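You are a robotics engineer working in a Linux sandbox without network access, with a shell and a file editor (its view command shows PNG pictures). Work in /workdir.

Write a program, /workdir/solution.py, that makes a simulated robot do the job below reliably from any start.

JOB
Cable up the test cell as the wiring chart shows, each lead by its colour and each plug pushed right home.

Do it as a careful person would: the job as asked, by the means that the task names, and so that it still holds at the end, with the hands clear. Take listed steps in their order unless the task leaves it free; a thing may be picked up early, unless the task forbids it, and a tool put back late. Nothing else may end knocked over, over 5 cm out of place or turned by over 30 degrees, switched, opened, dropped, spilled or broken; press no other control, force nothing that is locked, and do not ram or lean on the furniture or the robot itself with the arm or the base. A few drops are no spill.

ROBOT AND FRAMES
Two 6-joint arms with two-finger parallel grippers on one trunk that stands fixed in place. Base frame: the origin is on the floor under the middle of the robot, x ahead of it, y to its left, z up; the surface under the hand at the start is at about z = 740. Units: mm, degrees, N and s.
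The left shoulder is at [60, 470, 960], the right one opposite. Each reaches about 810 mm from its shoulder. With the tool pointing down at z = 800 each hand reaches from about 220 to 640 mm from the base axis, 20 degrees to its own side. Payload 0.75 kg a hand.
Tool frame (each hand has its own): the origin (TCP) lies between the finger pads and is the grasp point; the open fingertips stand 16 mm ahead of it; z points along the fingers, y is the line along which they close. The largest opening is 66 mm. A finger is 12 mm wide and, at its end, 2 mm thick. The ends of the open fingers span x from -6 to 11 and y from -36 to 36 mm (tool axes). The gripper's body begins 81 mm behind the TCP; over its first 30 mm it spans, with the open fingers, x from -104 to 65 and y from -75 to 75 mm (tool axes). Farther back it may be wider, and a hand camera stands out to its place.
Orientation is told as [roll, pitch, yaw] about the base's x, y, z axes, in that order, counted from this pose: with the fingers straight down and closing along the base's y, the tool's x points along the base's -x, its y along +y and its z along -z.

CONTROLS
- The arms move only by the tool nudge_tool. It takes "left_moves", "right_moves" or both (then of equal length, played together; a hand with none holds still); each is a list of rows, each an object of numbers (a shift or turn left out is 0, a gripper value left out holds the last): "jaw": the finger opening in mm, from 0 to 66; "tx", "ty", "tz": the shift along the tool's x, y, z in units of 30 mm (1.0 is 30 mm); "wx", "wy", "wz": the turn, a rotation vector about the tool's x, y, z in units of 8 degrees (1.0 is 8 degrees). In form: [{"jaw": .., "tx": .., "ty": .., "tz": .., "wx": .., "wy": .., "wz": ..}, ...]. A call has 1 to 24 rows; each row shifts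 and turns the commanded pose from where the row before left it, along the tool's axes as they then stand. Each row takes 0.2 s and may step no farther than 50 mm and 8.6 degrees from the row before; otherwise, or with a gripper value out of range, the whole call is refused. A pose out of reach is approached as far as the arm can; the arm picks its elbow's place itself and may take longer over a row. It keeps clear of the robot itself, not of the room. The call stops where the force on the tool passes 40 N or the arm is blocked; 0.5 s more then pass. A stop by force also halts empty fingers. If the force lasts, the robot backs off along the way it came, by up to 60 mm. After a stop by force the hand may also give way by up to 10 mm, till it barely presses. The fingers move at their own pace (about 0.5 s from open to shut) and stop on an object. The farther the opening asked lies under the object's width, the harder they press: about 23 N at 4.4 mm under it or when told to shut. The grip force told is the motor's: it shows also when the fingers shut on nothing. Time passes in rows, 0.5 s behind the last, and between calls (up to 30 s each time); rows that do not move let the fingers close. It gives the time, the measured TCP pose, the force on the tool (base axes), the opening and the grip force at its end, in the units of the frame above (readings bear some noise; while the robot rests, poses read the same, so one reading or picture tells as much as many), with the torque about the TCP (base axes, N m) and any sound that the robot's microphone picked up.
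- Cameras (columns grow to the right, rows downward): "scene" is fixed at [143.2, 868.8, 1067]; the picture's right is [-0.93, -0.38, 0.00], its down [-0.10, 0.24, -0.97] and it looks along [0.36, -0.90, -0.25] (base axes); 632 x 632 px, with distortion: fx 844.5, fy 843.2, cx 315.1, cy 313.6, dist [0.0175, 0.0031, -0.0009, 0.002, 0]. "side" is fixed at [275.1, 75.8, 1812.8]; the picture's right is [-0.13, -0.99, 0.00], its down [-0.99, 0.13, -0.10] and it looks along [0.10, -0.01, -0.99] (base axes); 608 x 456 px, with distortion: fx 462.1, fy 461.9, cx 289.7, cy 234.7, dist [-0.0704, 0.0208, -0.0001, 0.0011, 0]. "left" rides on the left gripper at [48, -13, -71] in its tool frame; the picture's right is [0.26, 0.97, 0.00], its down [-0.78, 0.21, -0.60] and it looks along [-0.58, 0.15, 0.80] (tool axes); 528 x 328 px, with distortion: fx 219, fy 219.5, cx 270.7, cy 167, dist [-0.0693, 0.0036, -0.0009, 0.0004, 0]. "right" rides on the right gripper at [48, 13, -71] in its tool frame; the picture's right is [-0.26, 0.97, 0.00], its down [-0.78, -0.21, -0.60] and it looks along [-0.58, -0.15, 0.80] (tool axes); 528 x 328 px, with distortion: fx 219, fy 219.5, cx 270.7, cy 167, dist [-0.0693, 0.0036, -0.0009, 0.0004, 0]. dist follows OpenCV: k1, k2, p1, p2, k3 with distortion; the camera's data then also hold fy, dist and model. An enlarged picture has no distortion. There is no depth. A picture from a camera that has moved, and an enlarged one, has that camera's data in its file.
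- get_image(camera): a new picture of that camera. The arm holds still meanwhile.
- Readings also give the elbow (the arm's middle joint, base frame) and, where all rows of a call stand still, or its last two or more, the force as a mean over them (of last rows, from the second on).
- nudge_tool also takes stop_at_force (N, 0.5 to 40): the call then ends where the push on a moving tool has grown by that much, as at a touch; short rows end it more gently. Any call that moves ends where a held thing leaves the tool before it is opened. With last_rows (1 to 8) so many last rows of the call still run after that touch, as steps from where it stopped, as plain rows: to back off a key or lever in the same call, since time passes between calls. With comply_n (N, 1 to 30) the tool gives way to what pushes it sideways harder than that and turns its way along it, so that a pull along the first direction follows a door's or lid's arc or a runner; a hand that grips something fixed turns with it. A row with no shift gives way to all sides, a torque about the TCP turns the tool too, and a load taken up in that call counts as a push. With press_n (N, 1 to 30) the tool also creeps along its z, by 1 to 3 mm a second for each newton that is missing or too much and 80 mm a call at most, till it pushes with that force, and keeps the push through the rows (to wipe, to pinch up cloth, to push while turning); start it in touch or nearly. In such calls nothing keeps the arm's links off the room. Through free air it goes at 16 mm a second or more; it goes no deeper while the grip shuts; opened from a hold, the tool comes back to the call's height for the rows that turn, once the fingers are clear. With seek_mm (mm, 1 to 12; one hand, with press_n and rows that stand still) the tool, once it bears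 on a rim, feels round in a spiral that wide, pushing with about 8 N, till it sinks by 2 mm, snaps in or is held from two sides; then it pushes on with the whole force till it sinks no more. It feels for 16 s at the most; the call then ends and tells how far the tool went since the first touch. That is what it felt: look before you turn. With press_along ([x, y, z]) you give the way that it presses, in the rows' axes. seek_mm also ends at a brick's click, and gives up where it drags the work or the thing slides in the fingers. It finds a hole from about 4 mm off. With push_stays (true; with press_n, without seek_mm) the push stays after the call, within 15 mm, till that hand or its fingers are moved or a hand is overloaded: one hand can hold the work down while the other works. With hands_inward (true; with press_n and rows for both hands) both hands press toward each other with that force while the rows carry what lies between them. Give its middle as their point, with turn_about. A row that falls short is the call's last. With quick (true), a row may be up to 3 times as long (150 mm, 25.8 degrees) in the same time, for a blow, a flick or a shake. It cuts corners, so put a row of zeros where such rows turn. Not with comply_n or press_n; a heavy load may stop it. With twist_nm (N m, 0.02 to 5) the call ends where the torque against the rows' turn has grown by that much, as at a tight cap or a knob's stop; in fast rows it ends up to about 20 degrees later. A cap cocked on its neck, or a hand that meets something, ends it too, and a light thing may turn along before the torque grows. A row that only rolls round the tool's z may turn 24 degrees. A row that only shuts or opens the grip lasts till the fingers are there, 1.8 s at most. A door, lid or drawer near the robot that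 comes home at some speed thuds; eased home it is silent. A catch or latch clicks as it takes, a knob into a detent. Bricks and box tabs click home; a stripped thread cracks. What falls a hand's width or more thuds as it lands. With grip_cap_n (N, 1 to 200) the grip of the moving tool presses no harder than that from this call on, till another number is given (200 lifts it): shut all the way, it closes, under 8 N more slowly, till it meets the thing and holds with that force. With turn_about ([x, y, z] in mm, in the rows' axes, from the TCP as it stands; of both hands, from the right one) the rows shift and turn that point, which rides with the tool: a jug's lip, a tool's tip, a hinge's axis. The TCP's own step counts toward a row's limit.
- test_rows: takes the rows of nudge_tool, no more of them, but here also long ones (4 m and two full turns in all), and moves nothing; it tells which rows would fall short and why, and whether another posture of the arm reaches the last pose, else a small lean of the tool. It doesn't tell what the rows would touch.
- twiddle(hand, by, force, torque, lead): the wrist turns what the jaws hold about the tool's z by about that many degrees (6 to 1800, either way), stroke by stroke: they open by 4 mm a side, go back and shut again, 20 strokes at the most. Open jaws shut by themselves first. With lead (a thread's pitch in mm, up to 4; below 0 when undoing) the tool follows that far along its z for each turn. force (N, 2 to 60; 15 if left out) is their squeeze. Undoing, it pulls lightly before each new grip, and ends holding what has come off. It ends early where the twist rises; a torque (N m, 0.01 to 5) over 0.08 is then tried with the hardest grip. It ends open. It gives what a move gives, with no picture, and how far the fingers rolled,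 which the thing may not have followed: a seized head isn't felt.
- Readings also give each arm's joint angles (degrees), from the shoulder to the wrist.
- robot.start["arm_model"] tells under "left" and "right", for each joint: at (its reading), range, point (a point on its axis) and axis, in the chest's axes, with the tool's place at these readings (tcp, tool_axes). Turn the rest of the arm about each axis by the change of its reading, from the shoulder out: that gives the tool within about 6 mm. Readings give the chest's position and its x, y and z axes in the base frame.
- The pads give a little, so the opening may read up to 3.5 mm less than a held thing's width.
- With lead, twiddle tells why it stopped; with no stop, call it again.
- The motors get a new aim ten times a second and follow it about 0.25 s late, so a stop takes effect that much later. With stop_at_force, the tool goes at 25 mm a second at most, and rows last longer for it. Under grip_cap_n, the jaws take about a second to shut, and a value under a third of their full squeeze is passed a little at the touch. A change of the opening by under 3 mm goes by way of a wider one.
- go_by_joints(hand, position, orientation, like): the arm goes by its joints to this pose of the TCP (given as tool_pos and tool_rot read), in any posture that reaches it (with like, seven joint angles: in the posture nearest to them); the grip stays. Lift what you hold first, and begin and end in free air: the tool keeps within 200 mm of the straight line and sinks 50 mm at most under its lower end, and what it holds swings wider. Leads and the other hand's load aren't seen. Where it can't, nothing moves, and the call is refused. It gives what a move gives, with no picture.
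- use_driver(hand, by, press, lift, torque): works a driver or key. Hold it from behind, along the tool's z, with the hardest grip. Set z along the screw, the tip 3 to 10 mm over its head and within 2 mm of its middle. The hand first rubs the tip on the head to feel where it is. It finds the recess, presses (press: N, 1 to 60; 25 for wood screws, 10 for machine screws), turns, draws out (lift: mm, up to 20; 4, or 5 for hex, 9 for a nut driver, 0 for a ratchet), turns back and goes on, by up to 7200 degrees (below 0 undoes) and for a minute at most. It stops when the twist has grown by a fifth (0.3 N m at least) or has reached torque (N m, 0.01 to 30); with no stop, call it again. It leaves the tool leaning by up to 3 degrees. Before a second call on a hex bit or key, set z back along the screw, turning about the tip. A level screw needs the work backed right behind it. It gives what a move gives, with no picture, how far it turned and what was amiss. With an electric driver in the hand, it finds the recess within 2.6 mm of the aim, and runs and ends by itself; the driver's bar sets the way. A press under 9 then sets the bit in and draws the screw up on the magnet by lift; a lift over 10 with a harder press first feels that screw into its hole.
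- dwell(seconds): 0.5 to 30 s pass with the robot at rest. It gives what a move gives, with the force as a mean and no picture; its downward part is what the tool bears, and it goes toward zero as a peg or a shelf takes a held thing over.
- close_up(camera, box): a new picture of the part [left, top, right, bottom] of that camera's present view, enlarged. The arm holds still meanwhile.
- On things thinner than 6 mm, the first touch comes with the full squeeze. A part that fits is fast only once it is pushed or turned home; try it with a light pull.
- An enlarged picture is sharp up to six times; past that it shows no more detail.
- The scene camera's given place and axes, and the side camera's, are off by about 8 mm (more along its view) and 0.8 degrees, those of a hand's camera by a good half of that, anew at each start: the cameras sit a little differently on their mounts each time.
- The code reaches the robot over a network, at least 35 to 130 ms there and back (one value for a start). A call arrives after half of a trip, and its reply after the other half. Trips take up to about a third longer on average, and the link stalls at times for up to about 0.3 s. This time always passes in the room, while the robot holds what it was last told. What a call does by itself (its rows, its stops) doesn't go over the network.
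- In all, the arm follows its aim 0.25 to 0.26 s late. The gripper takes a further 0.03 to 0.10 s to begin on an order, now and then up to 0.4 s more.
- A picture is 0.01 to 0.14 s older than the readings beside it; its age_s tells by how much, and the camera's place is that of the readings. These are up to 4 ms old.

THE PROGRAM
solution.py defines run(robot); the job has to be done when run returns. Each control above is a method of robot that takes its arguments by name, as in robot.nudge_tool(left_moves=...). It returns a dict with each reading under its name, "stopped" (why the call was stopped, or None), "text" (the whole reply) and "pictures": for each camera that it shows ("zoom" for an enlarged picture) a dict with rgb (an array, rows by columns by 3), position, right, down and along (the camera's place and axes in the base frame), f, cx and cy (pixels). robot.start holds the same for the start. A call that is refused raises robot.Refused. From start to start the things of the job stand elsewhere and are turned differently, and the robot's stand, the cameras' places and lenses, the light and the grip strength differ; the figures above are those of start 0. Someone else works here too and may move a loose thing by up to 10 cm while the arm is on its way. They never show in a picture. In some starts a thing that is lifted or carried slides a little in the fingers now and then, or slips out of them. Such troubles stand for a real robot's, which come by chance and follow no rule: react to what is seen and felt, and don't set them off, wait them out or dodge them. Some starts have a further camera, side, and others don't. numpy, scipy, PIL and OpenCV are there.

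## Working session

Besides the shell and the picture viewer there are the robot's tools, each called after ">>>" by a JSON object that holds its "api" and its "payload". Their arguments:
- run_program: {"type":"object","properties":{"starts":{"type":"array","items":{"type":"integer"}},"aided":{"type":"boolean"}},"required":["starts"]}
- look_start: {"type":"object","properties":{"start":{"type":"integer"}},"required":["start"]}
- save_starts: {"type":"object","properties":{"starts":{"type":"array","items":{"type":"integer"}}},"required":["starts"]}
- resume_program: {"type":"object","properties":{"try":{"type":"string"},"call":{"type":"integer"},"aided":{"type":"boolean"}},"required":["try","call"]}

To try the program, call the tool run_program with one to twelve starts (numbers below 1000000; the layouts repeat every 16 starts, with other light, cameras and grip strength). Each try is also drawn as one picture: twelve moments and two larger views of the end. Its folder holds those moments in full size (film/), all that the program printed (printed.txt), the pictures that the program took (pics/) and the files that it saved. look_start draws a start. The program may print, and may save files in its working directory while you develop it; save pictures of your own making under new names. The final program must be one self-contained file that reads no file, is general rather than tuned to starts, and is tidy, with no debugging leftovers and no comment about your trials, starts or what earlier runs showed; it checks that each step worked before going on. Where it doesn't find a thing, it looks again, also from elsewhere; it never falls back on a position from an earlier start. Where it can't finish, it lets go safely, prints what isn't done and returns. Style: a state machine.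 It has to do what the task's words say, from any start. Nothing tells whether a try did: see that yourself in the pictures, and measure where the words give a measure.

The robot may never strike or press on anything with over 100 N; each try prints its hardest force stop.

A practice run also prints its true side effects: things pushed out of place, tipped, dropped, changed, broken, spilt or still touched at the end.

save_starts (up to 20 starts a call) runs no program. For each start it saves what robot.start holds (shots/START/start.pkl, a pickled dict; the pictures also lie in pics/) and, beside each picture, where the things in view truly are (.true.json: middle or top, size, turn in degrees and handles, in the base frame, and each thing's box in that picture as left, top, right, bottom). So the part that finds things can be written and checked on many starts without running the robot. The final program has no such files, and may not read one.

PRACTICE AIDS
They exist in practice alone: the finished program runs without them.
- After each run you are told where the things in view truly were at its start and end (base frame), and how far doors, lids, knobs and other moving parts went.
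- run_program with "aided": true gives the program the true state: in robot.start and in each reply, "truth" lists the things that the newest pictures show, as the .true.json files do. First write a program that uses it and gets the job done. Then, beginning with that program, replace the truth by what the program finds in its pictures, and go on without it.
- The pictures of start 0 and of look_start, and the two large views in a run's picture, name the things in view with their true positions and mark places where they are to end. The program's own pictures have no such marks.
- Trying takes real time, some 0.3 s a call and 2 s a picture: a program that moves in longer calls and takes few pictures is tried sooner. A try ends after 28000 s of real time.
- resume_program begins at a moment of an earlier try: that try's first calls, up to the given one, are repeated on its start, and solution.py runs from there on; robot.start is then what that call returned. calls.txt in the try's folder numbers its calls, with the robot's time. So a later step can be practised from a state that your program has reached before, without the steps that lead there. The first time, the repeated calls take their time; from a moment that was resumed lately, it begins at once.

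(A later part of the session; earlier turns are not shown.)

```bash
cd /workdir && cat p_face.py p_plug.py
```

```text
# ---------------------------------------------------------------------------------------------
# Device fronts: drawn from their lettering and found by matching that drawing
# ---------------------------------------------------------------------------------------------

# Advance, left edge and right edge of each capital, in hundredths of the letter height.
PLAIN = {"A": (97, 0, 97), "B": (97, 12, 89), "C": (105, 7, 99), "E": (97, 12, 91), "G": (113, 7, 102),
         "H": (105, 12, 93), "I": (40, 13, 27), "K": (97, 12, 95), "L": (81, 12, 76), "M": (121, 12, 109),
         "N": (105, 12, 93), "O": (113, 7, 106), "P": (97, 12, 89), "R": (105, 12, 98), "S": (97, 7, 90),
         "T": (89, 3, 85), "W": (137, 1, 137), " ": (40, 0, 0)}
BOLD = {"A": (105, 4, 101), "B": (105, 10, 98), "E": (97, 10, 91), "L": (89, 10, 84), "N": (105, 10, 95),
        "O": (113, 6, 107), "P": (97, 10, 92), "S": (97, 4, 91), "T": (89, 2, 87), "U": (105, 9, 96),
        "1": (81, 9, 55), "2": (81, 5, 75)}
KERNING = {"TA": -11, "AT": -11, "TO": -3, "P ": -3, "L ": -5}
SOCKET_SIZE = {"round": (9.95, 9.95), "usb": (13.9, 6.28), "lan": (13.3, 8.63), "spare": (13.6, 9.71)}
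SOCKET_RIM = 0.8
DRAWN = 12  # pixels per mm of a drawing


def letter_mask(letter, width, height, stroke):
    """A capital of that size in pixels, 0 to 1."""
    thin = np.zeros((400, 400), np.uint8)
    cv2.putText(thin, letter, (40, 300), cv2.FONT_HERSHEY_SIMPLEX, 10, 255, 1)
    rows, cols = np.nonzero(thin)
    line = np.ones((round(height), round(width)), np.uint8)
    edge = (stroke - 1) / 2
    cols = edge + (cols - cols.min()) / max(np.ptp(cols), 1) * (line.shape[1] - stroke)
    rows = edge + (rows - rows.min()) / np.ptp(rows) * (line.shape[0] - stroke)
    line[rows.round().astype(int), cols.round().astype(int)] = 0
    return np.clip(stroke / 2 + 0.5 - cv2.distanceTransform(line, cv2.DIST_L2, 5), 0, 1)


class Front:
    """The front of a device. Its frame: x into the device, y left, z up, origin in the middle at socket height.

    shades: grey of the housing and of the print. words: (text, font, middle y, base line z, height).
    sockets: name -> (y, kind).
    """

    def __init__(self, width, shades, words, sockets):
        self.width, self.sockets = width, sockets
        self.half = np.array([width / 2, 36.0])
        self.drawing = np.full(np.round(2 * DRAWN * self.half[::-1]).astype(int), shades[0], np.float32)
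        self.marks = []  # (y, z, half width, half height) of the pieces that are matched one by one
        for word in words:
            self._write(*word, shades[1])
        for y, kind in sockets.values():
            self._draw_socket(y, kind)
        self.marks = np.array(self.marks)

    def _paint(self, mask, y, z, shade):
        middle = (self.half - (y, z)) * DRAWN - np.array(mask.shape[::-1]) / 2
        cover = cv2.warpAffine(mask.astype(np.float32), np.c_[np.eye(2), middle], self.drawing.shape[::-1])
        self.drawing += cover * (shade - self.drawing)

    def _write(self, text, font, y, z, height, shade):
        steps = [font[c][0] + KERNING.get(text[i:i + 2], 0) for i, c in enumerate(text)]
        starts = np.cumsum([0] + steps[:-1]) - sum(steps) / 2
        stroke = (0.2 if font is BOLD else 0.125) * height
        for letter, start in zip(text, starts):
            left, right = (start + np.array(font[letter][1:])) * height / 100
            if right > left:
                place = (y - (left + right) / 2, z + height / 2)
                self._paint(letter_mask(letter, *(DRAWN * np.array([right - left, height, stroke]))), *place, shade)
                self.marks.append((*place, max(right - left, 0.6 * height) / 2 + 0.8, height / 2 + 1.0))

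    def _draw_socket(self, y, kind):
        width, height = SOCKET_SIZE[kind]
        u, v = np.abs(np.mgrid[-150:151, -150:151][::-1]) / DRAWN
        outside = np.hypot(u, v) - width / 2 if kind == "round" else np.maximum(u - width / 2, v - height / 2)
        self._paint(np.clip(0.5 - (outside - SOCKET_RIM / 2) * DRAWN, 0, 1), y, 0, 140)
        self._paint(np.clip(0.5 - (outside + SOCKET_RIM / 2) * DRAWN, 0, 1), y, 0, 25)
        for side in (-1, 1):
            for level in (-1, 1):
                self.marks.append((y + side * width / 3, level * height / 3, width / 6 + 1.5, height / 6 + 1.5))

    def outline(self):
        return box_corners([0], [-self.half[0], self.half[0]], [-self.half[1], self.half[1]])

    def _scaled(self, scale, blur):
        """The drawing at that many pixels per mm, with its middle pixel on the origin."""
        soft = cv2.GaussianBlur(self.drawing, (0, 0), blur * DRAWN)
        reach = np.floor(self.half * scale).astype(int)
        back = np.c_[np.eye(2) * DRAWN / scale, (self.half - reach / scale) * DRAWN - 0.5]
        return cv2.warpAffine(soft, back, 2 * reach + 1, flags=cv2.WARP_INVERSE_MAP | cv2.INTER_LINEAR,
                              borderMode=cv2.BORDER_REPLICATE), reach

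    @staticmethod
    def _head_on(picture, grey, T, scale, reach):
        """An enlarged picture, redrawn as a head-on view of the plane of a front at T."""
        local = inverse(picture.pose) @ T
        grid = np.array([[-1 / scale, 0, reach[0] / scale], [0, -1 / scale, reach[1] / scale], [0, 0, 1]])
        return cv2.warpPerspective(grey, picture.K @ local[:3, 1:] @ grid, 2 * np.asarray(reach) + 1,
                                   flags=cv2.WARP_INVERSE_MAP | cv2.INTER_LINEAR, borderMode=cv2.BORDER_REPLICATE)

    def search(self, picture, guess, slack, headings=(0,)):
        """The best match of the whole front within slack (mm along x, y, z) of the guess, and its score."""
        def detail(image):
            image = np.log(image + 15)
            return cv2.GaussianBlur(image, (0, 0), 0.8) - cv2.GaussianBlur(image, (0, 0), 4)

        drawing, reach = self._scaled(1, 0.5)
        drawing = detail(drawing)[4:-4, 4:-4]
        margin = np.array(slack[1:], int)
        distance = np.linalg.norm(guess[:3, 3] - picture.eye)
        grey = cv2.GaussianBlur(picture.grey, (0, 0), max(0.3, 0.4 * picture.f / distance))
        steps = int(np.ceil(slack[0] / (0.035 * distance)))
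        best = (-1, guess)
        for depth in np.linspace(-slack[0], slack[0], 2 * steps + 1):
            for heading in headings:
                for roll in (-6, -3, 0, 3, 6):
                    T = guess @ pose((depth, 0, 0), (0, 0, heading)) @ pose(turn=(roll, 0, 0))
                    view = detail(self._head_on(picture, grey, T, 1, reach - 4 + margin))
                    _, score, _, at = cv2.minMaxLoc(cv2.matchTemplate(view, drawing, cv2.TM_CCOEFF_NORMED))
                    if score > best[0]:
                        best = (score, T @ pose((0, *(margin - at))))
        return best[1], best[0]

    def match(self, picture, T, slack, hiders):
        """The marks that show within slack mm of where T puts them: their numbers and their pixels."""
        sharpness = picture.f / np.linalg.norm(T[:3, 3] - picture.eye)
        scale = min(1.3 * sharpness, 6.0, 25 / slack)
        blur = max(0.7 / scale, 0.06 * slack)
        drawing, reach = self._scaled(scale, np.hypot(blur, 0.6 / sharpness))
        room = int(np.ceil(slack * scale)) + 1
        grey = cv2.GaussianBlur(picture.grey, (0, 0), blur * sharpness)
        view = self._head_on(picture, grey, T, scale, reach + room)
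        shown = np.ones(len(self.marks), bool)
        for corner in ((-1, -1), (-1, 1), (1, -1), (1, 1)):
            points = carry(T, np.c_[np.zeros(len(shown)), self.marks[:, :2] + 0.7 * self.marks[:, 2:] * corner])
            shown &= picture.shows(points, hiders)
        numbers, places = [], []
        for n in np.nonzero(shown)[0]:
            mark = self.marks[n]
            low = np.maximum(np.round(reach - (mark[:2] + mark[2:]) * scale), 0).astype(int)
            high = np.minimum(np.round(reach - (mark[:2] - mark[2:]) * scale), 2 * reach).astype(int) + 1
            piece = drawing[low[1]:high[1], low[0]:high[0]]
            around = view[low[1]:high[1] + 2 * room, low[0]:high[0] + 2 * room]
            scores = cv2.matchTemplate(around, piece, cv2.TM_CCOEFF_NORMED)
            _, score, _, (col, row) = cv2.minMaxLoc(scores)
            if score < 0.72 or not (0 < col < 2 * room and 0 < row < 2 * room):
                continue
            if around[row:row + piece.shape[0], col:col + piece.shape[1]].std() < 0.15 * piece.std():
                continue
            shift = (col + peak_offset(*scores[row, col - 1:col + 2]), row + peak_offset(*scores[row - 1:row + 2, col]))
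            numbers.append(n)
            places.append((0, *(mark[:2] - (np.array(shift) - room) / scale)))
        return np.array(numbers, int), picture.project(carry(T, np.reshape(places, (-1, 3))))

    def refine(self, picture, guess, spread, slacks=(4, 2, 1, 0.7), hiders=(), about=0.0):
        """The pose that fits the marks in the picture, and the marks that agree with it.

        The guess is held with that spread about the point of the front at y = about.
        """
        T = guess
        pivot = pose((0, about, 0))
        noise = np.hypot(0.08 * picture.f / np.linalg.norm((guess @ pivot)[:3, 3] - picture.eye), 0.15)
        for slack in slacks:
            numbers, pixels = self.match(picture, T, slack, hiders)
            if len(numbers) < 3:
                return guess, numbers[:0]
            points = np.c_[np.zeros(len(numbers)), self.marks[numbers, :2] - (about, 0)]

            def errors(P):
                return (picture.project(carry(P, points)) - pixels).ravel() / noise

            T = fit_pose(errors, T @ pivot, guess @ pivot, spread)[0] @ inverse(pivot)
        return T, numbers[np.hypot(*errors(T @ pivot).reshape(-1, 2).T) < 3.5]

# ---------------------------------------------------------------------------------------------
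# Plugs and fingers: a few convex parts whose outline is fitted to a picture
# ---------------------------------------------------------------------------------------------


def tint(picture, colour):
    """How strongly each pixel shows that colour."""
    if colour == "black":
        return -40 * np.log(picture.rgb.max(2).astype(np.float32) + 10)
    mix = {"red": (1, -1, 0), "green": (-1, 1, 0), "yellow": (0.3, 0.7, -1), "white": (0.3, 0.4, 0.3)}[colour]
    return picture.rgb.astype(np.float32) @ np.array(mix, np.float32)


def colour_share(rgb, shown, colour):
    """How much each pixel of a view of the table is of a lead's colour, 0 to 1."""
    grey = rgb.mean(2)
    lit = shown & (grey > 0.6 * np.percentile(grey[shown], 75))
    r, g, b = np.moveaxis(rgb / np.median(rgb[lit], 0), 2, 0)
    if colour == "white":
        table = cv2.medianBlur(np.where(lit, np.clip(100 * g, 0, 255), 100).astype(np.uint8), 51) / 100
        share = (np.minimum(np.minimum(r, g), b) / table - 1.06) / 0.14
    else:
        excess, full = {"red": (r - 1.3 * g, 0.25), "green": (g - np.maximum(r, b), 0.17),
                        "yellow": (np.minimum(r, g) - b, 0.2)}[colour]
        share = (excess / (r + g + b + 0.15) / full - 0.15) / 0.85
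    return (np.clip(share, 0, 1) * shown).astype(np.float32)


class Solid:
    """A convex part, given by its corners."""

    def __init__(self, corners):
        self.corners = np.array(corners, float)
        self.planes = np.unique(ConvexHull(self.corners).equations.round(5), axis=0)

    def meets(self, eye, points, reach=1.0, margin=0.0):
        """Which rays from the eye meet the part before they are reach times as long as the way to the points."""
        room = margin - (self.planes[:, :3] @ eye + self.planes[:, 3])
        rate = (points - eye) @ self.planes[:, :3].T
        cross = room / np.where(np.abs(rate) < 1e-9, 1e-9, rate)
        enter = np.where(rate < 0, cross, 0).max(1)
        leave = np.where(rate >= 0, cross, reach).min(1)
        return enter < np.minimum(leave, reach)

    def outline(self, eye, spacing):
        """Points along the part's silhouette as seen from the eye, and the silhouette's direction there."""
        sight = self.corners.mean(0) - eye
        across = np.linalg.svd(sight[None])[2][1:]
        rays = self.corners - eye
        flat = rays @ across.T / (rays @ sight)[:, None] * (sight @ sight)
        order = cv2.convexHull(flat.astype(np.float32), returnPoints=False)[:, 0]
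        order = np.r_[order, order[0]]
        run = np.r_[0, np.cumsum(np.linalg.norm(np.diff(flat[order], axis=0), axis=1))]
        marks = np.arange(spacing / 2, run[-1], spacing)
        side = np.searchsorted(run, marks) - 1
        ways = np.diff(self.corners[order], axis=0)[side]
        points = self.corners[order][side] + ways * ((marks - run[side]) / np.diff(run)[side])[:, None]
        return points, ways / np.linalg.norm(ways, axis=1, keepdims=True)


def prism(section, back, front, bevel=0.0):
    """A prism along x over the corners (y, z) of a section, its edges rounded off."""
    section = np.array(section, float)
    if not bevel:
        return Solid([(x, *p) for x in (back, front) for p in section])
    core = section * (1 - bevel / np.abs(section).max(0))
    ball = [(np.sin(a), np.cos(a) * np.cos(b), np.cos(a) * np.sin(b))
            for a in np.radians([-90, -45, 0, 45, 90]) for b in np.radians(np.arange(0, 360, 30))]
    points = np.array([(x, *p) for x in (back + bevel, front - bevel) for p in core])
    points = np.unique((points[:, None] + bevel * np.array(ball)).reshape(-1, 3).round(6), axis=0)
    return Solid(points[ConvexHull(points).vertices])


def oblong(width, height):
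    return [(y * width / 2, z * height / 2) for y in (-1, 1) for z in (-1, 1)]


def polygon(radius, sides):
    angles = 2 * np.pi * np.arange(sides) / sides
    return radius * np.c_[np.sin(angles), np.cos(angles)]


class Shape:
    """A thing of one colour. Its kinds tell their outline: points, directions, inner points, which are coloured."""

    colour = None

    def outline(self, eye):
        raise NotImplementedError

    def edges(self, picture, T, slack, hiders=()):
        """The picture's edges within slack mm of the outline at T: model points, pixels, normals and noise."""
        eye = carry(inverse(T), picture.eye)
        outline = self.outline(eye)
        shown = picture.shows(carry(T, outline[0]), hiders)
        points, ways, inner, coloured = (column[shown] for column in outline)
        pixels = picture.project(carry(T, points))
        if not shown.any():
            return points, pixels, pixels, np.zeros(0), 0
        sharpness = picture.f / np.linalg.norm(eye)
        along = picture.project(carry(T, points + 0.1 * ways)) - pixels
        along /= np.maximum(np.linalg.norm(along, axis=1, keepdims=True), 1e-9)
        normals = along[:, ::-1] * (1, -1)
        normals *= np.sign(((pixels - picture.project(carry(T, inner))) * normals).sum(1))[:, None]
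        step = max(0.5, slack * sharpness / 24)
        count = int(np.ceil(max(slack * sharpness, 2.0) / step))
        offsets = np.arange(-count - 2, count + 3) * step
        grid = pixels[:, None] + offsets[:, None] * normals[:, None]
        blur = max(0.7, step)
        slopes = []
        for image in (tint(picture, self.colour), picture.grey):
            image = cv2.GaussianBlur(image, (0, 0), blur)
            profile = sum(picture.sample(image, grid + k * along[:, None]) for k in (-blur, 0, blur)) / 3
            slopes.append((profile[:, :-2] - profile[:, 2:]) / (2 * step) * blur)
        slope = np.where(coloured[:, None], slopes[0], np.abs(slopes[1]))
        middle = slope[:, 1:-1]
        peaks = np.where((middle >= slope[:, :-2]) & (middle > slope[:, 2:]), middle, 0)
        best = (peaks * (1 - 0.5 * (offsets[2:-2] / offsets[-2]) ** 2)).argmax(1)
        rows = np.arange(len(best))
        strength = peaks[rows, best]
        shift = offsets[2 + best] + step * peak_offset(*(slope[rows, best + k] for k in range(3)))
        good = strength > 1.5
        noise = np.hypot(0.07 * sharpness, 0.3 + 3 / np.maximum(strength, 1)) * np.where(coloured, 1, 2)
        return points[good], (pixels + shift[:, None] * normals)[good], normals[good], noise[good], len(points)

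    def refine(self, picture, guess, spread, slacks=(4, 3, 2, 1, 0.6), hiders=(), prior=None):
        """The pose whose outline fits the picture, and the share of the outline that lies on an edge."""
        T = guess
        for slack in slacks:
            points, pixels, normals, noise, count = self.edges(picture, T, slack, hiders)
            if len(points) < 12:
                return guess, 0.0

            def errors(P):
                return ((picture.project(carry(P, points)) - pixels) * normals).sum(1) / noise

            T = fit_pose(errors, T, guess if prior is None else prior, spread, 4)[0]
        return T, (np.abs(errors(T)) < 2.5).sum() / count


class Fingers(Shape):
    """The two fingers at an opening, in the tool's frame."""

    colour = "black"

    def __init__(self, gap):
        self.parts = [Solid([(x, side * (gap / 2 + y), 16 - back) for back in (0, 60)
                             for x in (8.5 + 0.198 * back, -1.43 - 0.364 * back)
                             for y in (0.103 * back, 1.72 + 0.448 * back)]) for side in (-1, 1)]

    def outline(self, eye):
        points, ways = (np.concatenate(column) for column in zip(*(part.outline(eye, 1.0) for part in self.parts)))
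        inner = np.array([part.corners.mean(0) for part in self.parts])[(points[:, 1] > 0).astype(int)]
        ends = points[:, 2] > -12
        return points[ends], ways[ends], inner[ends], ends[ends]

    def at(self, T):
        return [Solid(carry(T, part.corners)) for part in self.parts]


class Plug(Shape):
    """A plug. Its frame: x toward the nose, z up as it lies, origin on the shoulder behind the nose."""

    LENGTH = 28  # of the body, from the shoulder back
    GRIP = -18  # where the fingers take it

    def __init__(self, colour, width, height, nose, collar=0):
        self.colour, self.width, self.height = colour, width, height
        self.nose_length, self.collar = nose[0], collar
        self.round = len(nose) == 2
        section = polygon(1, 6) * (width / np.sqrt(3), height / 2) if self.round else oblong(width, height)
        end = -self.LENGTH - 10
        self.coloured = [prism(section, -self.LENGTH, -collar, 0.65 if self.round else 1.85),
                         Solid([(x, *p) for x, r in ((-self.LENGTH, 4.45), (end, 2.95)) for p in polygon(r, 20)])]
        self.bare = [prism(polygon(nose[1] / 2, 20) if self.round else oblong(*nose[1:]), 0, nose[0])]
        if collar:
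            self.bare.append(prism(section, -collar, 0))
        self.cord = prism(polygon(3.55, 8), end - 25, end + 0.5)

    def outline(self, eye):
        found = []
        for part in self.coloured + self.bare:
            points, ways = part.outline(eye, 0.7)
            shown = np.ones(len(points), bool)
            for other in self.coloured + self.bare + [self.cord]:
                if other is part:
                    continue
                if part in self.coloured and other in self.bare:
                    shown &= ~other.meets(eye, points, 0.999, -0.3)
                else:
                    shown &= ~other.meets(eye, points, 3.0, 0.3 if part in self.coloured or other in self.bare else 0.6)
            found.append((points[shown], ways[shown], np.tile(part.corners.mean(0), (shown.sum(), 1)),
                          np.full(shown.sum(), part in self.coloured)))
        return [np.concatenate(column) for column in zip(*found)]

    def corners(self):
        return box_corners([-self.LENGTH - 10, self.nose_length], [-self.width / 2, self.width / 2],
                           [-self.height / 2, self.height / 2])

    def at(self, T):
        return [Solid(carry(T, part.corners)) for part in self.coloured + self.bare + [self.cord]]

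    def _pattern(self, heading):
        """A filter that answers to the plug as seen from above, at one pixel per mm about its grip."""
        cells = box_corners(range(-38, 39), range(-38, 39), [0])
        x, y = carry(pose((self.GRIP, 0, 0), (0, 0, -heading)), cells)[:, :2].T
        y, half, front = np.abs(y), self.width / 2, -self.collar
        body = (x < front - 1) & (x > 1 - self.LENGTH) & (y < half - 1)
        cord = (x < -self.LENGTH) & (x > -self.LENGTH - 18) & (y < 2.5)
        flanks = (x < front) & (x > -self.LENGTH) & (y > half + 3) & (y < half + 6)
        flanks |= (x < -self.LENGTH - 5) & (x > -self.LENGTH - 14) & (y > 6) & (y < 10)
        ahead = (x > front + 4) & (x < front + 20) & (y < half)
        pattern = body / body.sum() + 0.3 * cord / cord.sum() - 0.6 * flanks / flanks.sum() - 0.4 * ahead / ahead.sum()
        return pattern.reshape(77, 77).astype(np.float32)

    def sightings(self, picture, frame, xs, ys):
        """Likely poses of such plugs on the table, over these ranges of x and y in a level frame: (pose, score)."""
        xs, ys = np.arange(*xs), np.arange(*ys)
        level = TABLE + self.height / 2 - frame[2, 3]
        points = carry(frame, np.stack(np.meshgrid(xs, ys, [level], indexing="ij"), -1).reshape(-1, 3))
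        shown = picture.shows(points).reshape(len(xs), len(ys))
        if shown.mean() < 0.02:
            return []
        rgb = picture.sample(picture.rgb, picture.project(points).reshape(len(xs), len(ys), 2))
        share = colour_share(rgb.astype(np.float32) + 4, shown, self.colour)
        headings = np.arange(-180, 180, 10)
        answers = np.array([cv2.filter2D(share, -1, self._pattern(h), borderType=cv2.BORDER_CONSTANT) for h in headings])
        best = answers.max(0)
        found = []
        while best.max() > 0.75 and len(found) < 5:
            i, j = np.unravel_index(best.argmax(), best.shape)
            grip = frame @ pose((xs[i], ys[j], level), (0, 0, headings[answers[:, i, j].argmax()]))
            found.append((grip @ pose((-self.GRIP, 0, 0)), float(best[i, j])))
            best[np.hypot(xs[:, None] - xs[i], ys - ys[j]) < 20] = 0
        return found
```

```bash
cd /workdir && cat p_hand.py
```

```text
# ---------------------------------------------------------------------------------------------
# A hand: moving it in spite of the joints' friction, and looking through its camera
# ---------------------------------------------------------------------------------------------

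FINGERS_DOWN = np.diag([-1.0, 1.0, -1.0, 1.0])
STILL = {"tx": 0.0}


def tool_pose(place, tilt, heading):
    """The tool's pose with the fingers tilted forward from straight down by that many degrees."""
    return pose(place, (0, 0, heading)) @ pose(turn=(0, -tilt, 0)) @ FINGERS_DOWN


def gap_between(start, end):
    """The shift and the turn from one pose to another, along the base axes."""
    return np.r_[end[:3, 3] - start[:3, 3], turn_of(end @ inverse(start))]


def moved(T, gap):
    result = pose(turn=gap[3:]) @ T
    result[:3, 3] = T[:3, 3] + gap[:3]
    return result


def shifted(T, shift):
    return pose(shift) @ T


class Arm:
    """The kinematics of an arm. Joint angles are in degrees, without the joint that doesn't turn."""

    # Within these angles the arm is neither stretched nor near a stop, and its wrist is well bent.
    EASY = np.array([(-150, 150), (-80, 57), (52, 160), (-70, 70), (24, 110), (-150, 150)]).T

    def __init__(self, model, chest):
        self.turning = np.any(model["axis"], axis=1)
        self.points, self.axes, self.rest, self.range = (np.array(model[key], float)[self.turning]
                                                         for key in ("point", "axis", "at", "range"))
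        self.chest = chest
        self.end = pose(model["tcp"], Rotation.from_matrix(np.transpose(model["tool_axes"])).as_rotvec(degrees=True))

    def at(self, joints):
        """The tool's pose, and how it moves with each joint."""
        T, points, axes = self.chest, [], []
        for point, axis, angle in zip(self.points, self.axes, joints - self.rest):
            points.append(carry(T, point))
            axes.append(T[:3, :3] @ axis)
            T = T @ pose(point, axis * angle) @ pose(-point)
        T = T @ self.end
        return T, np.c_[np.radians(np.cross(axes, T[:3, 3] - points)), axes].T

    def posture(self, goal, joints):
        """The angles near the given ones that bring the tool to the goal, or as near as they can."""
        for _ in range(30):
            T, J = self.at(joints)
            turns = np.linalg.solve(J.T @ J + 0.002 * np.eye(6), J.T @ gap_between(T, goal))
            joints = np.clip(joints + turns / max(1, np.abs(turns).max() / 15), *self.range.T)
            if np.abs(turns).max() < 0.005:
                break
        return joints

    def strain(self, goal):
        """By how many degrees the posture for a goal lies outside the easy range; large if there is none."""
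        joints = self.posture(goal, self.rest)
        short = np.linalg.norm(gap_between(self.at(joints)[0], goal))
        return np.linalg.norm((joints - np.clip(joints, *self.EASY)) * (1, 1, 0.5, 0.3, 0.6, 1)) + short


class Lag:
    """How far each joint stays behind its command: sag + play * the way it last turned. A Kalman filter."""

    def __init__(self):
        self.state = np.array([(0, 0.12), (-0.85, 0.62), (-0.35, 0.45), (0, 0.22), (0, 0.2), (0, 0.2)])
        self.variance = np.tile(np.diag([0.2, 0.15]) ** 2, (6, 1, 1))

    def expected(self, ways):
        return self.state[:, 0] + ways * self.state[:, 1]

    def learn(self, ways, lags, turned):
        """Take in the lags after a move that turned the joints by so many degrees at most."""
        self.variance += np.diag([0.03 + 0.004 * turned, 0.02 + 0.002 * turned]) ** 2
        surprises = lags - self.expected(ways)
        for joint in np.nonzero(ways * (np.abs(surprises) < 0.8))[0]:
            row = np.array([1, ways[joint]])
            spread = self.variance[joint] @ row
            gain = spread / (row @ spread + ((0.05 if joint < 3 else 0.1) + 0.004 * turned) ** 2)
            self.state[joint] += gain * surprises[joint]
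            self.variance[joint] -= np.outer(gain, spread)
        self.state[:, 1] = np.clip(self.state[:, 1], 0.03, 1.2)


class Hand:
    """One arm with its gripper and camera.

    read: the tool's pose as the motors tell it. aim: the pose last commanded. tool: where the tool is taken to be.
    """

    def __init__(self, robot, side):
        self.robot, self.side = robot, side
        self.out = 1 if side == "left" else -1
        chest = pose(robot.start["chest position"])
        chest[:3, :3] = np.transpose(robot.start["chest axes"])
        self.arm = Arm(robot.start["arm_model"][side], chest)
        self.lag = Lag()
        self.ways = np.zeros(6)  # the way each joint last turned
        self.snaps = 0  # how many were heard
        self.take(robot.start)
        self.lose_aim()
        self.skew = np.eye(4)  # from the read pose to the true one
        self.camera = Picture(robot.start["pictures"][side])
        self.told_mount = self.mount = inverse(self.read) @ self.camera.pose
        self.fronts = {}  # where this hand has seen each device's front

    def take(self, reply):
        self.reply = reply
        turn = Rotation.from_euler("xyz", reply[f"{self.side}_tool_rot"], degrees=True).as_rotvec(degrees=True)
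        self.read = pose(reply[f"{self.side}_tool_pos"], turn) @ FINGERS_DOWN
        self.joints = self.arm.posture(self.read, np.array(reply[f"{self.side}_joint angles"])[self.arm.turning])
        self.force = np.array(reply[f"{self.side}_contact_force"], float)
        self.gap = reply[f"{self.side}_finger_gap"]
        self.snaps += sum(line.startswith("heard") and ("snap" in line or "click" in line)
                          for line in reply["text"].splitlines())

    @property
    def tool(self):
        return self.read @ self.skew

    @property
    def hiders(self):
        return Fingers(self.gap).at(self.tool)

    def strain(self, target):
        return self.arm.strain(target @ inverse(self.skew))

    def lose_aim(self):
        """The robot has changed its command by itself: guess it till it can be set anew."""
        self.aim = self.arm.at(self.joints + self.lag.expected(self.ways))[0]
        self.aim_known = False

    def set_aim(self, aim, joints):
        """Command a pose outright, by way of the joints. False if that was refused or stopped."""
        like = np.zeros(len(self.arm.turning))
        like[self.arm.turning] = joints
        turn = Rotation.from_matrix((aim @ FINGERS_DOWN)[:3, :3]).as_euler("xyz", degrees=True)
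        try:
            self.take(self.robot.go_by_joints(hand=self.side, position=aim[:3, 3].tolist(), orientation=turn.tolist(),
                                              like=like.tolist()))
        except self.robot.Refused:
            return False
        self.aim, self.aim_known = aim, True
        if self.reply["stopped"]:
            self.lose_aim()
        return self.aim_known

    def swing(self, target):
        """Go to a pose through free air by the joints, whatever the posture is now."""
        joints = self.arm.posture(target @ inverse(self.skew), self.arm.rest)
        self.ways = np.sign(joints - self.joints)
        return self.set_aim(self.arm.at(joints + self.lag.expected(self.ways))[0], joints)

    def send(self, rows, **options):
        """Play rows. False if they were stopped or fell short."""
        self.take(self.robot.nudge_tool(**{f"{self.side}_moves": rows}, **options))
        if self.reply["stopped"] or "out of reach" in self.reply["text"]:
            self.lose_aim()
            return False
        return True

    def steer(self, joints, lags, pace, jaw=None):
        """Take up the joints' slack, then go straight to that posture, easing in and out, by pace mm a row at most."""
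        start, end = self.arm.at(self.joints + lags)[0], self.arm.at(joints + lags)[0]
        path = [self.aim]
        for first, last, stride in ((self.aim, start, 25), (start, end, pace)):
            gap = gap_between(first, last)
            count = int(np.ceil(1.57 * max(np.linalg.norm(gap[:3]) / stride, np.linalg.norm(gap[3:]) / min(7, stride / 3))))
            path += [moved(first, gap * np.sin(np.pi / 2 * (k + 1) / count) ** 2) for k in range(count)]
        steps = [twist_of(inverse(a) @ b) / (30, 30, 30, 8, 8, 8) for a, b in zip(path, path[1:])]
        rows = [dict(zip(("tx", "ty", "tz", "wx", "wy", "wz"), step.tolist())) for step in steps] + [STILL]
        if jaw is not None:
            rows[0] = dict(rows[0], jaw=jaw)
        self.aim = end
        return all(self.send(rows[first:first + 24]) for first in range(0, len(rows), 24))

    def turn_joints(self, joints, ways, pace, jaw=None):
        """Move to a posture, leading each joint that turns by as much as its friction holds it back."""
        before = self.joints
        kept = self.arm.posture(self.aim, before) - before
        arrived = self.steer(joints, np.where(ways != 0, self.lag.expected(ways), kept), pace, jaw)
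        went = self.joints - before
        turned = ways * (went * ways > 0.06)
        self.ways = np.where(ways != 0, ways, self.ways)
        if self.aim_known:
            self.lag.learn(turned, self.arm.posture(self.aim, self.joints) - self.joints, np.abs(went[:3]).max())
        else:
            self.set_aim(self.aim, self.joints)
        return arrived

    def step(self, target, pace=30, jaw=None):
        """One straight move to the target. False if it was stopped."""
        goal = target @ inverse(self.skew)
        joints = self.arm.posture(goal, self.joints)
        gap = gap_between(self.read, goal)
        shortly_before = self.arm.posture(moved(goal, -gap * min(1, 25 / max(np.linalg.norm(gap[:3]), 1))), joints)
        ending = joints - shortly_before
        return self.turn_joints(joints, np.sign(ending) * (np.abs(joints - self.joints) > 0.04), pace, jaw)

    def advance(self, target, tip, way):
        """A short move along a way that brings a point of the tool onto its mark and turns no joint back."""
        J = self.arm.at(self.joints)[1]
        J[:3] += np.radians(np.cross(J[3:].T, self.tool[:3, :3] @ tip)).T
        rates = np.linalg.lstsq(J, np.r_[way, 0, 0, 0], rcond=1e-3)[0]
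        ways = np.where((np.abs(rates) * np.linalg.norm(J[:3], axis=0) > 0.1) | (self.ways == 0), np.sign(rates), self.ways)
        weights = np.diag([5.0, 5, 5, 1.5, 1.5, 1.5])
        weights[:3, :3] -= 3.5 * np.outer(way, way)
        turns = nnls(weights @ J * ways, weights @ gap_between(self.tool @ pose(tip), target @ pose(tip)))[0]
        return self.turn_joints(self.joints + ways * turns, ways, 4)

    def go(self, target, within=10.0, pace=30, jaw=None, steps=3):
        """Move till the tool is within so many mm of the target. False if it was stopped or stays far off."""
        for _ in range(steps):
            if not self.step(target, pace, jaw):
                return False
            miss = gap_between(self.tool, target)
            if np.linalg.norm(miss[:3]) < within and np.linalg.norm(miss[3:]) < within + 0.5:
                return True
            pace, jaw = min(pace, 4 + np.linalg.norm(miss[:3]) / 3), None
        return np.linalg.norm(miss[:3]) < within + 5

    def press(self, way, force, rows, **options):
        """Press along a direction with that force."""
        self.send([STILL] * rows, press_n=force, press_along=(way @ self.read[:3, :3]).tolist(), **options)
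        self.lose_aim()

    def set_jaw(self, jaw):
        self.send([{"jaw": jaw}, STILL, STILL])

    def look(self, points=None, margin=8.0):
        """An enlarged picture round the points with a margin in mm, or the whole view, taken at rest."""
        for _ in range(3):
            self.camera.pose = self.tool @ self.mount
            box = np.r_[0, 0, self.camera.size]
            if points is not None:
                pixels = self.camera.project(points)
                room = margin * self.camera.f / np.linalg.norm(np.mean(points, 0) - self.camera.eye)
                low = np.clip(pixels.min(0) - room, 0, self.camera.size - 40)
                box = np.r_[low, np.clip(pixels.max(0) + room, low + 40, self.camera.size)]
            picture = Picture(self.robot.close_up(camera=self.side, box=[int(edge) for edge in box])["pictures"]["zoom"])
            if np.linalg.norm(picture.eye - (self.read @ self.told_mount)[:3, 3]) < 1.5:
                break
            self.send([STILL] * 3)
        picture.pose = self.camera.pose
        return picture

    def find_fingertips(self):
        """Learn how the camera truly sits on the gripper from where it sees the fingertips."""
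        picture = self.look(carry(self.tool, box_corners([-8, 10], [-self.gap / 2, self.gap / 2], [0, 16])), 14)
        seen, share = Fingers(self.gap).refine(picture, self.tool, (6, 6, 6, 0.2, 0.2, 0.2), (12, 10, 7, 5, 3, 2, 1, 0.6))
        if share > 0.8:
            self.mount = inverse(seen) @ picture.pose
        return share > 0.8

    def calibrate(self, sightings):
        """Fit the skew to sightings of upright fronts, (name, read pose, pose from the tool); gives their poses."""
        names = sorted({name for name, _, _ in sightings})

        def places(x):
            return {name: pose((*p[:2], SOCKET_LEVEL), (0, 0, p[2])) for name, p in zip(names, x[6:].reshape(-1, 3))}

        def errors(x):
            skew, known = pose(x[:3], x[3:6]), places(x)
            misses = [twist_of(inverse(known[name]) @ read @ skew @ seen) / (2, 2, 2, 0.7, 1.5, 1.2)
                      for name, read, seen in sightings]
            return np.concatenate([x[:6] / (6, 6, 6, 4, 4, 4), *misses])

        latest = {name: read @ self.skew @ seen for name, read, seen in sightings}
        start = np.concatenate([twist_of(self.skew), *((*latest[n][:2, 3], heading_of(latest[n])) for n in names)])
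        x = least_squares(errors, start, loss="soft_l1").x
        self.skew = pose(x[:3], x[3:6])
        return places(x)
```

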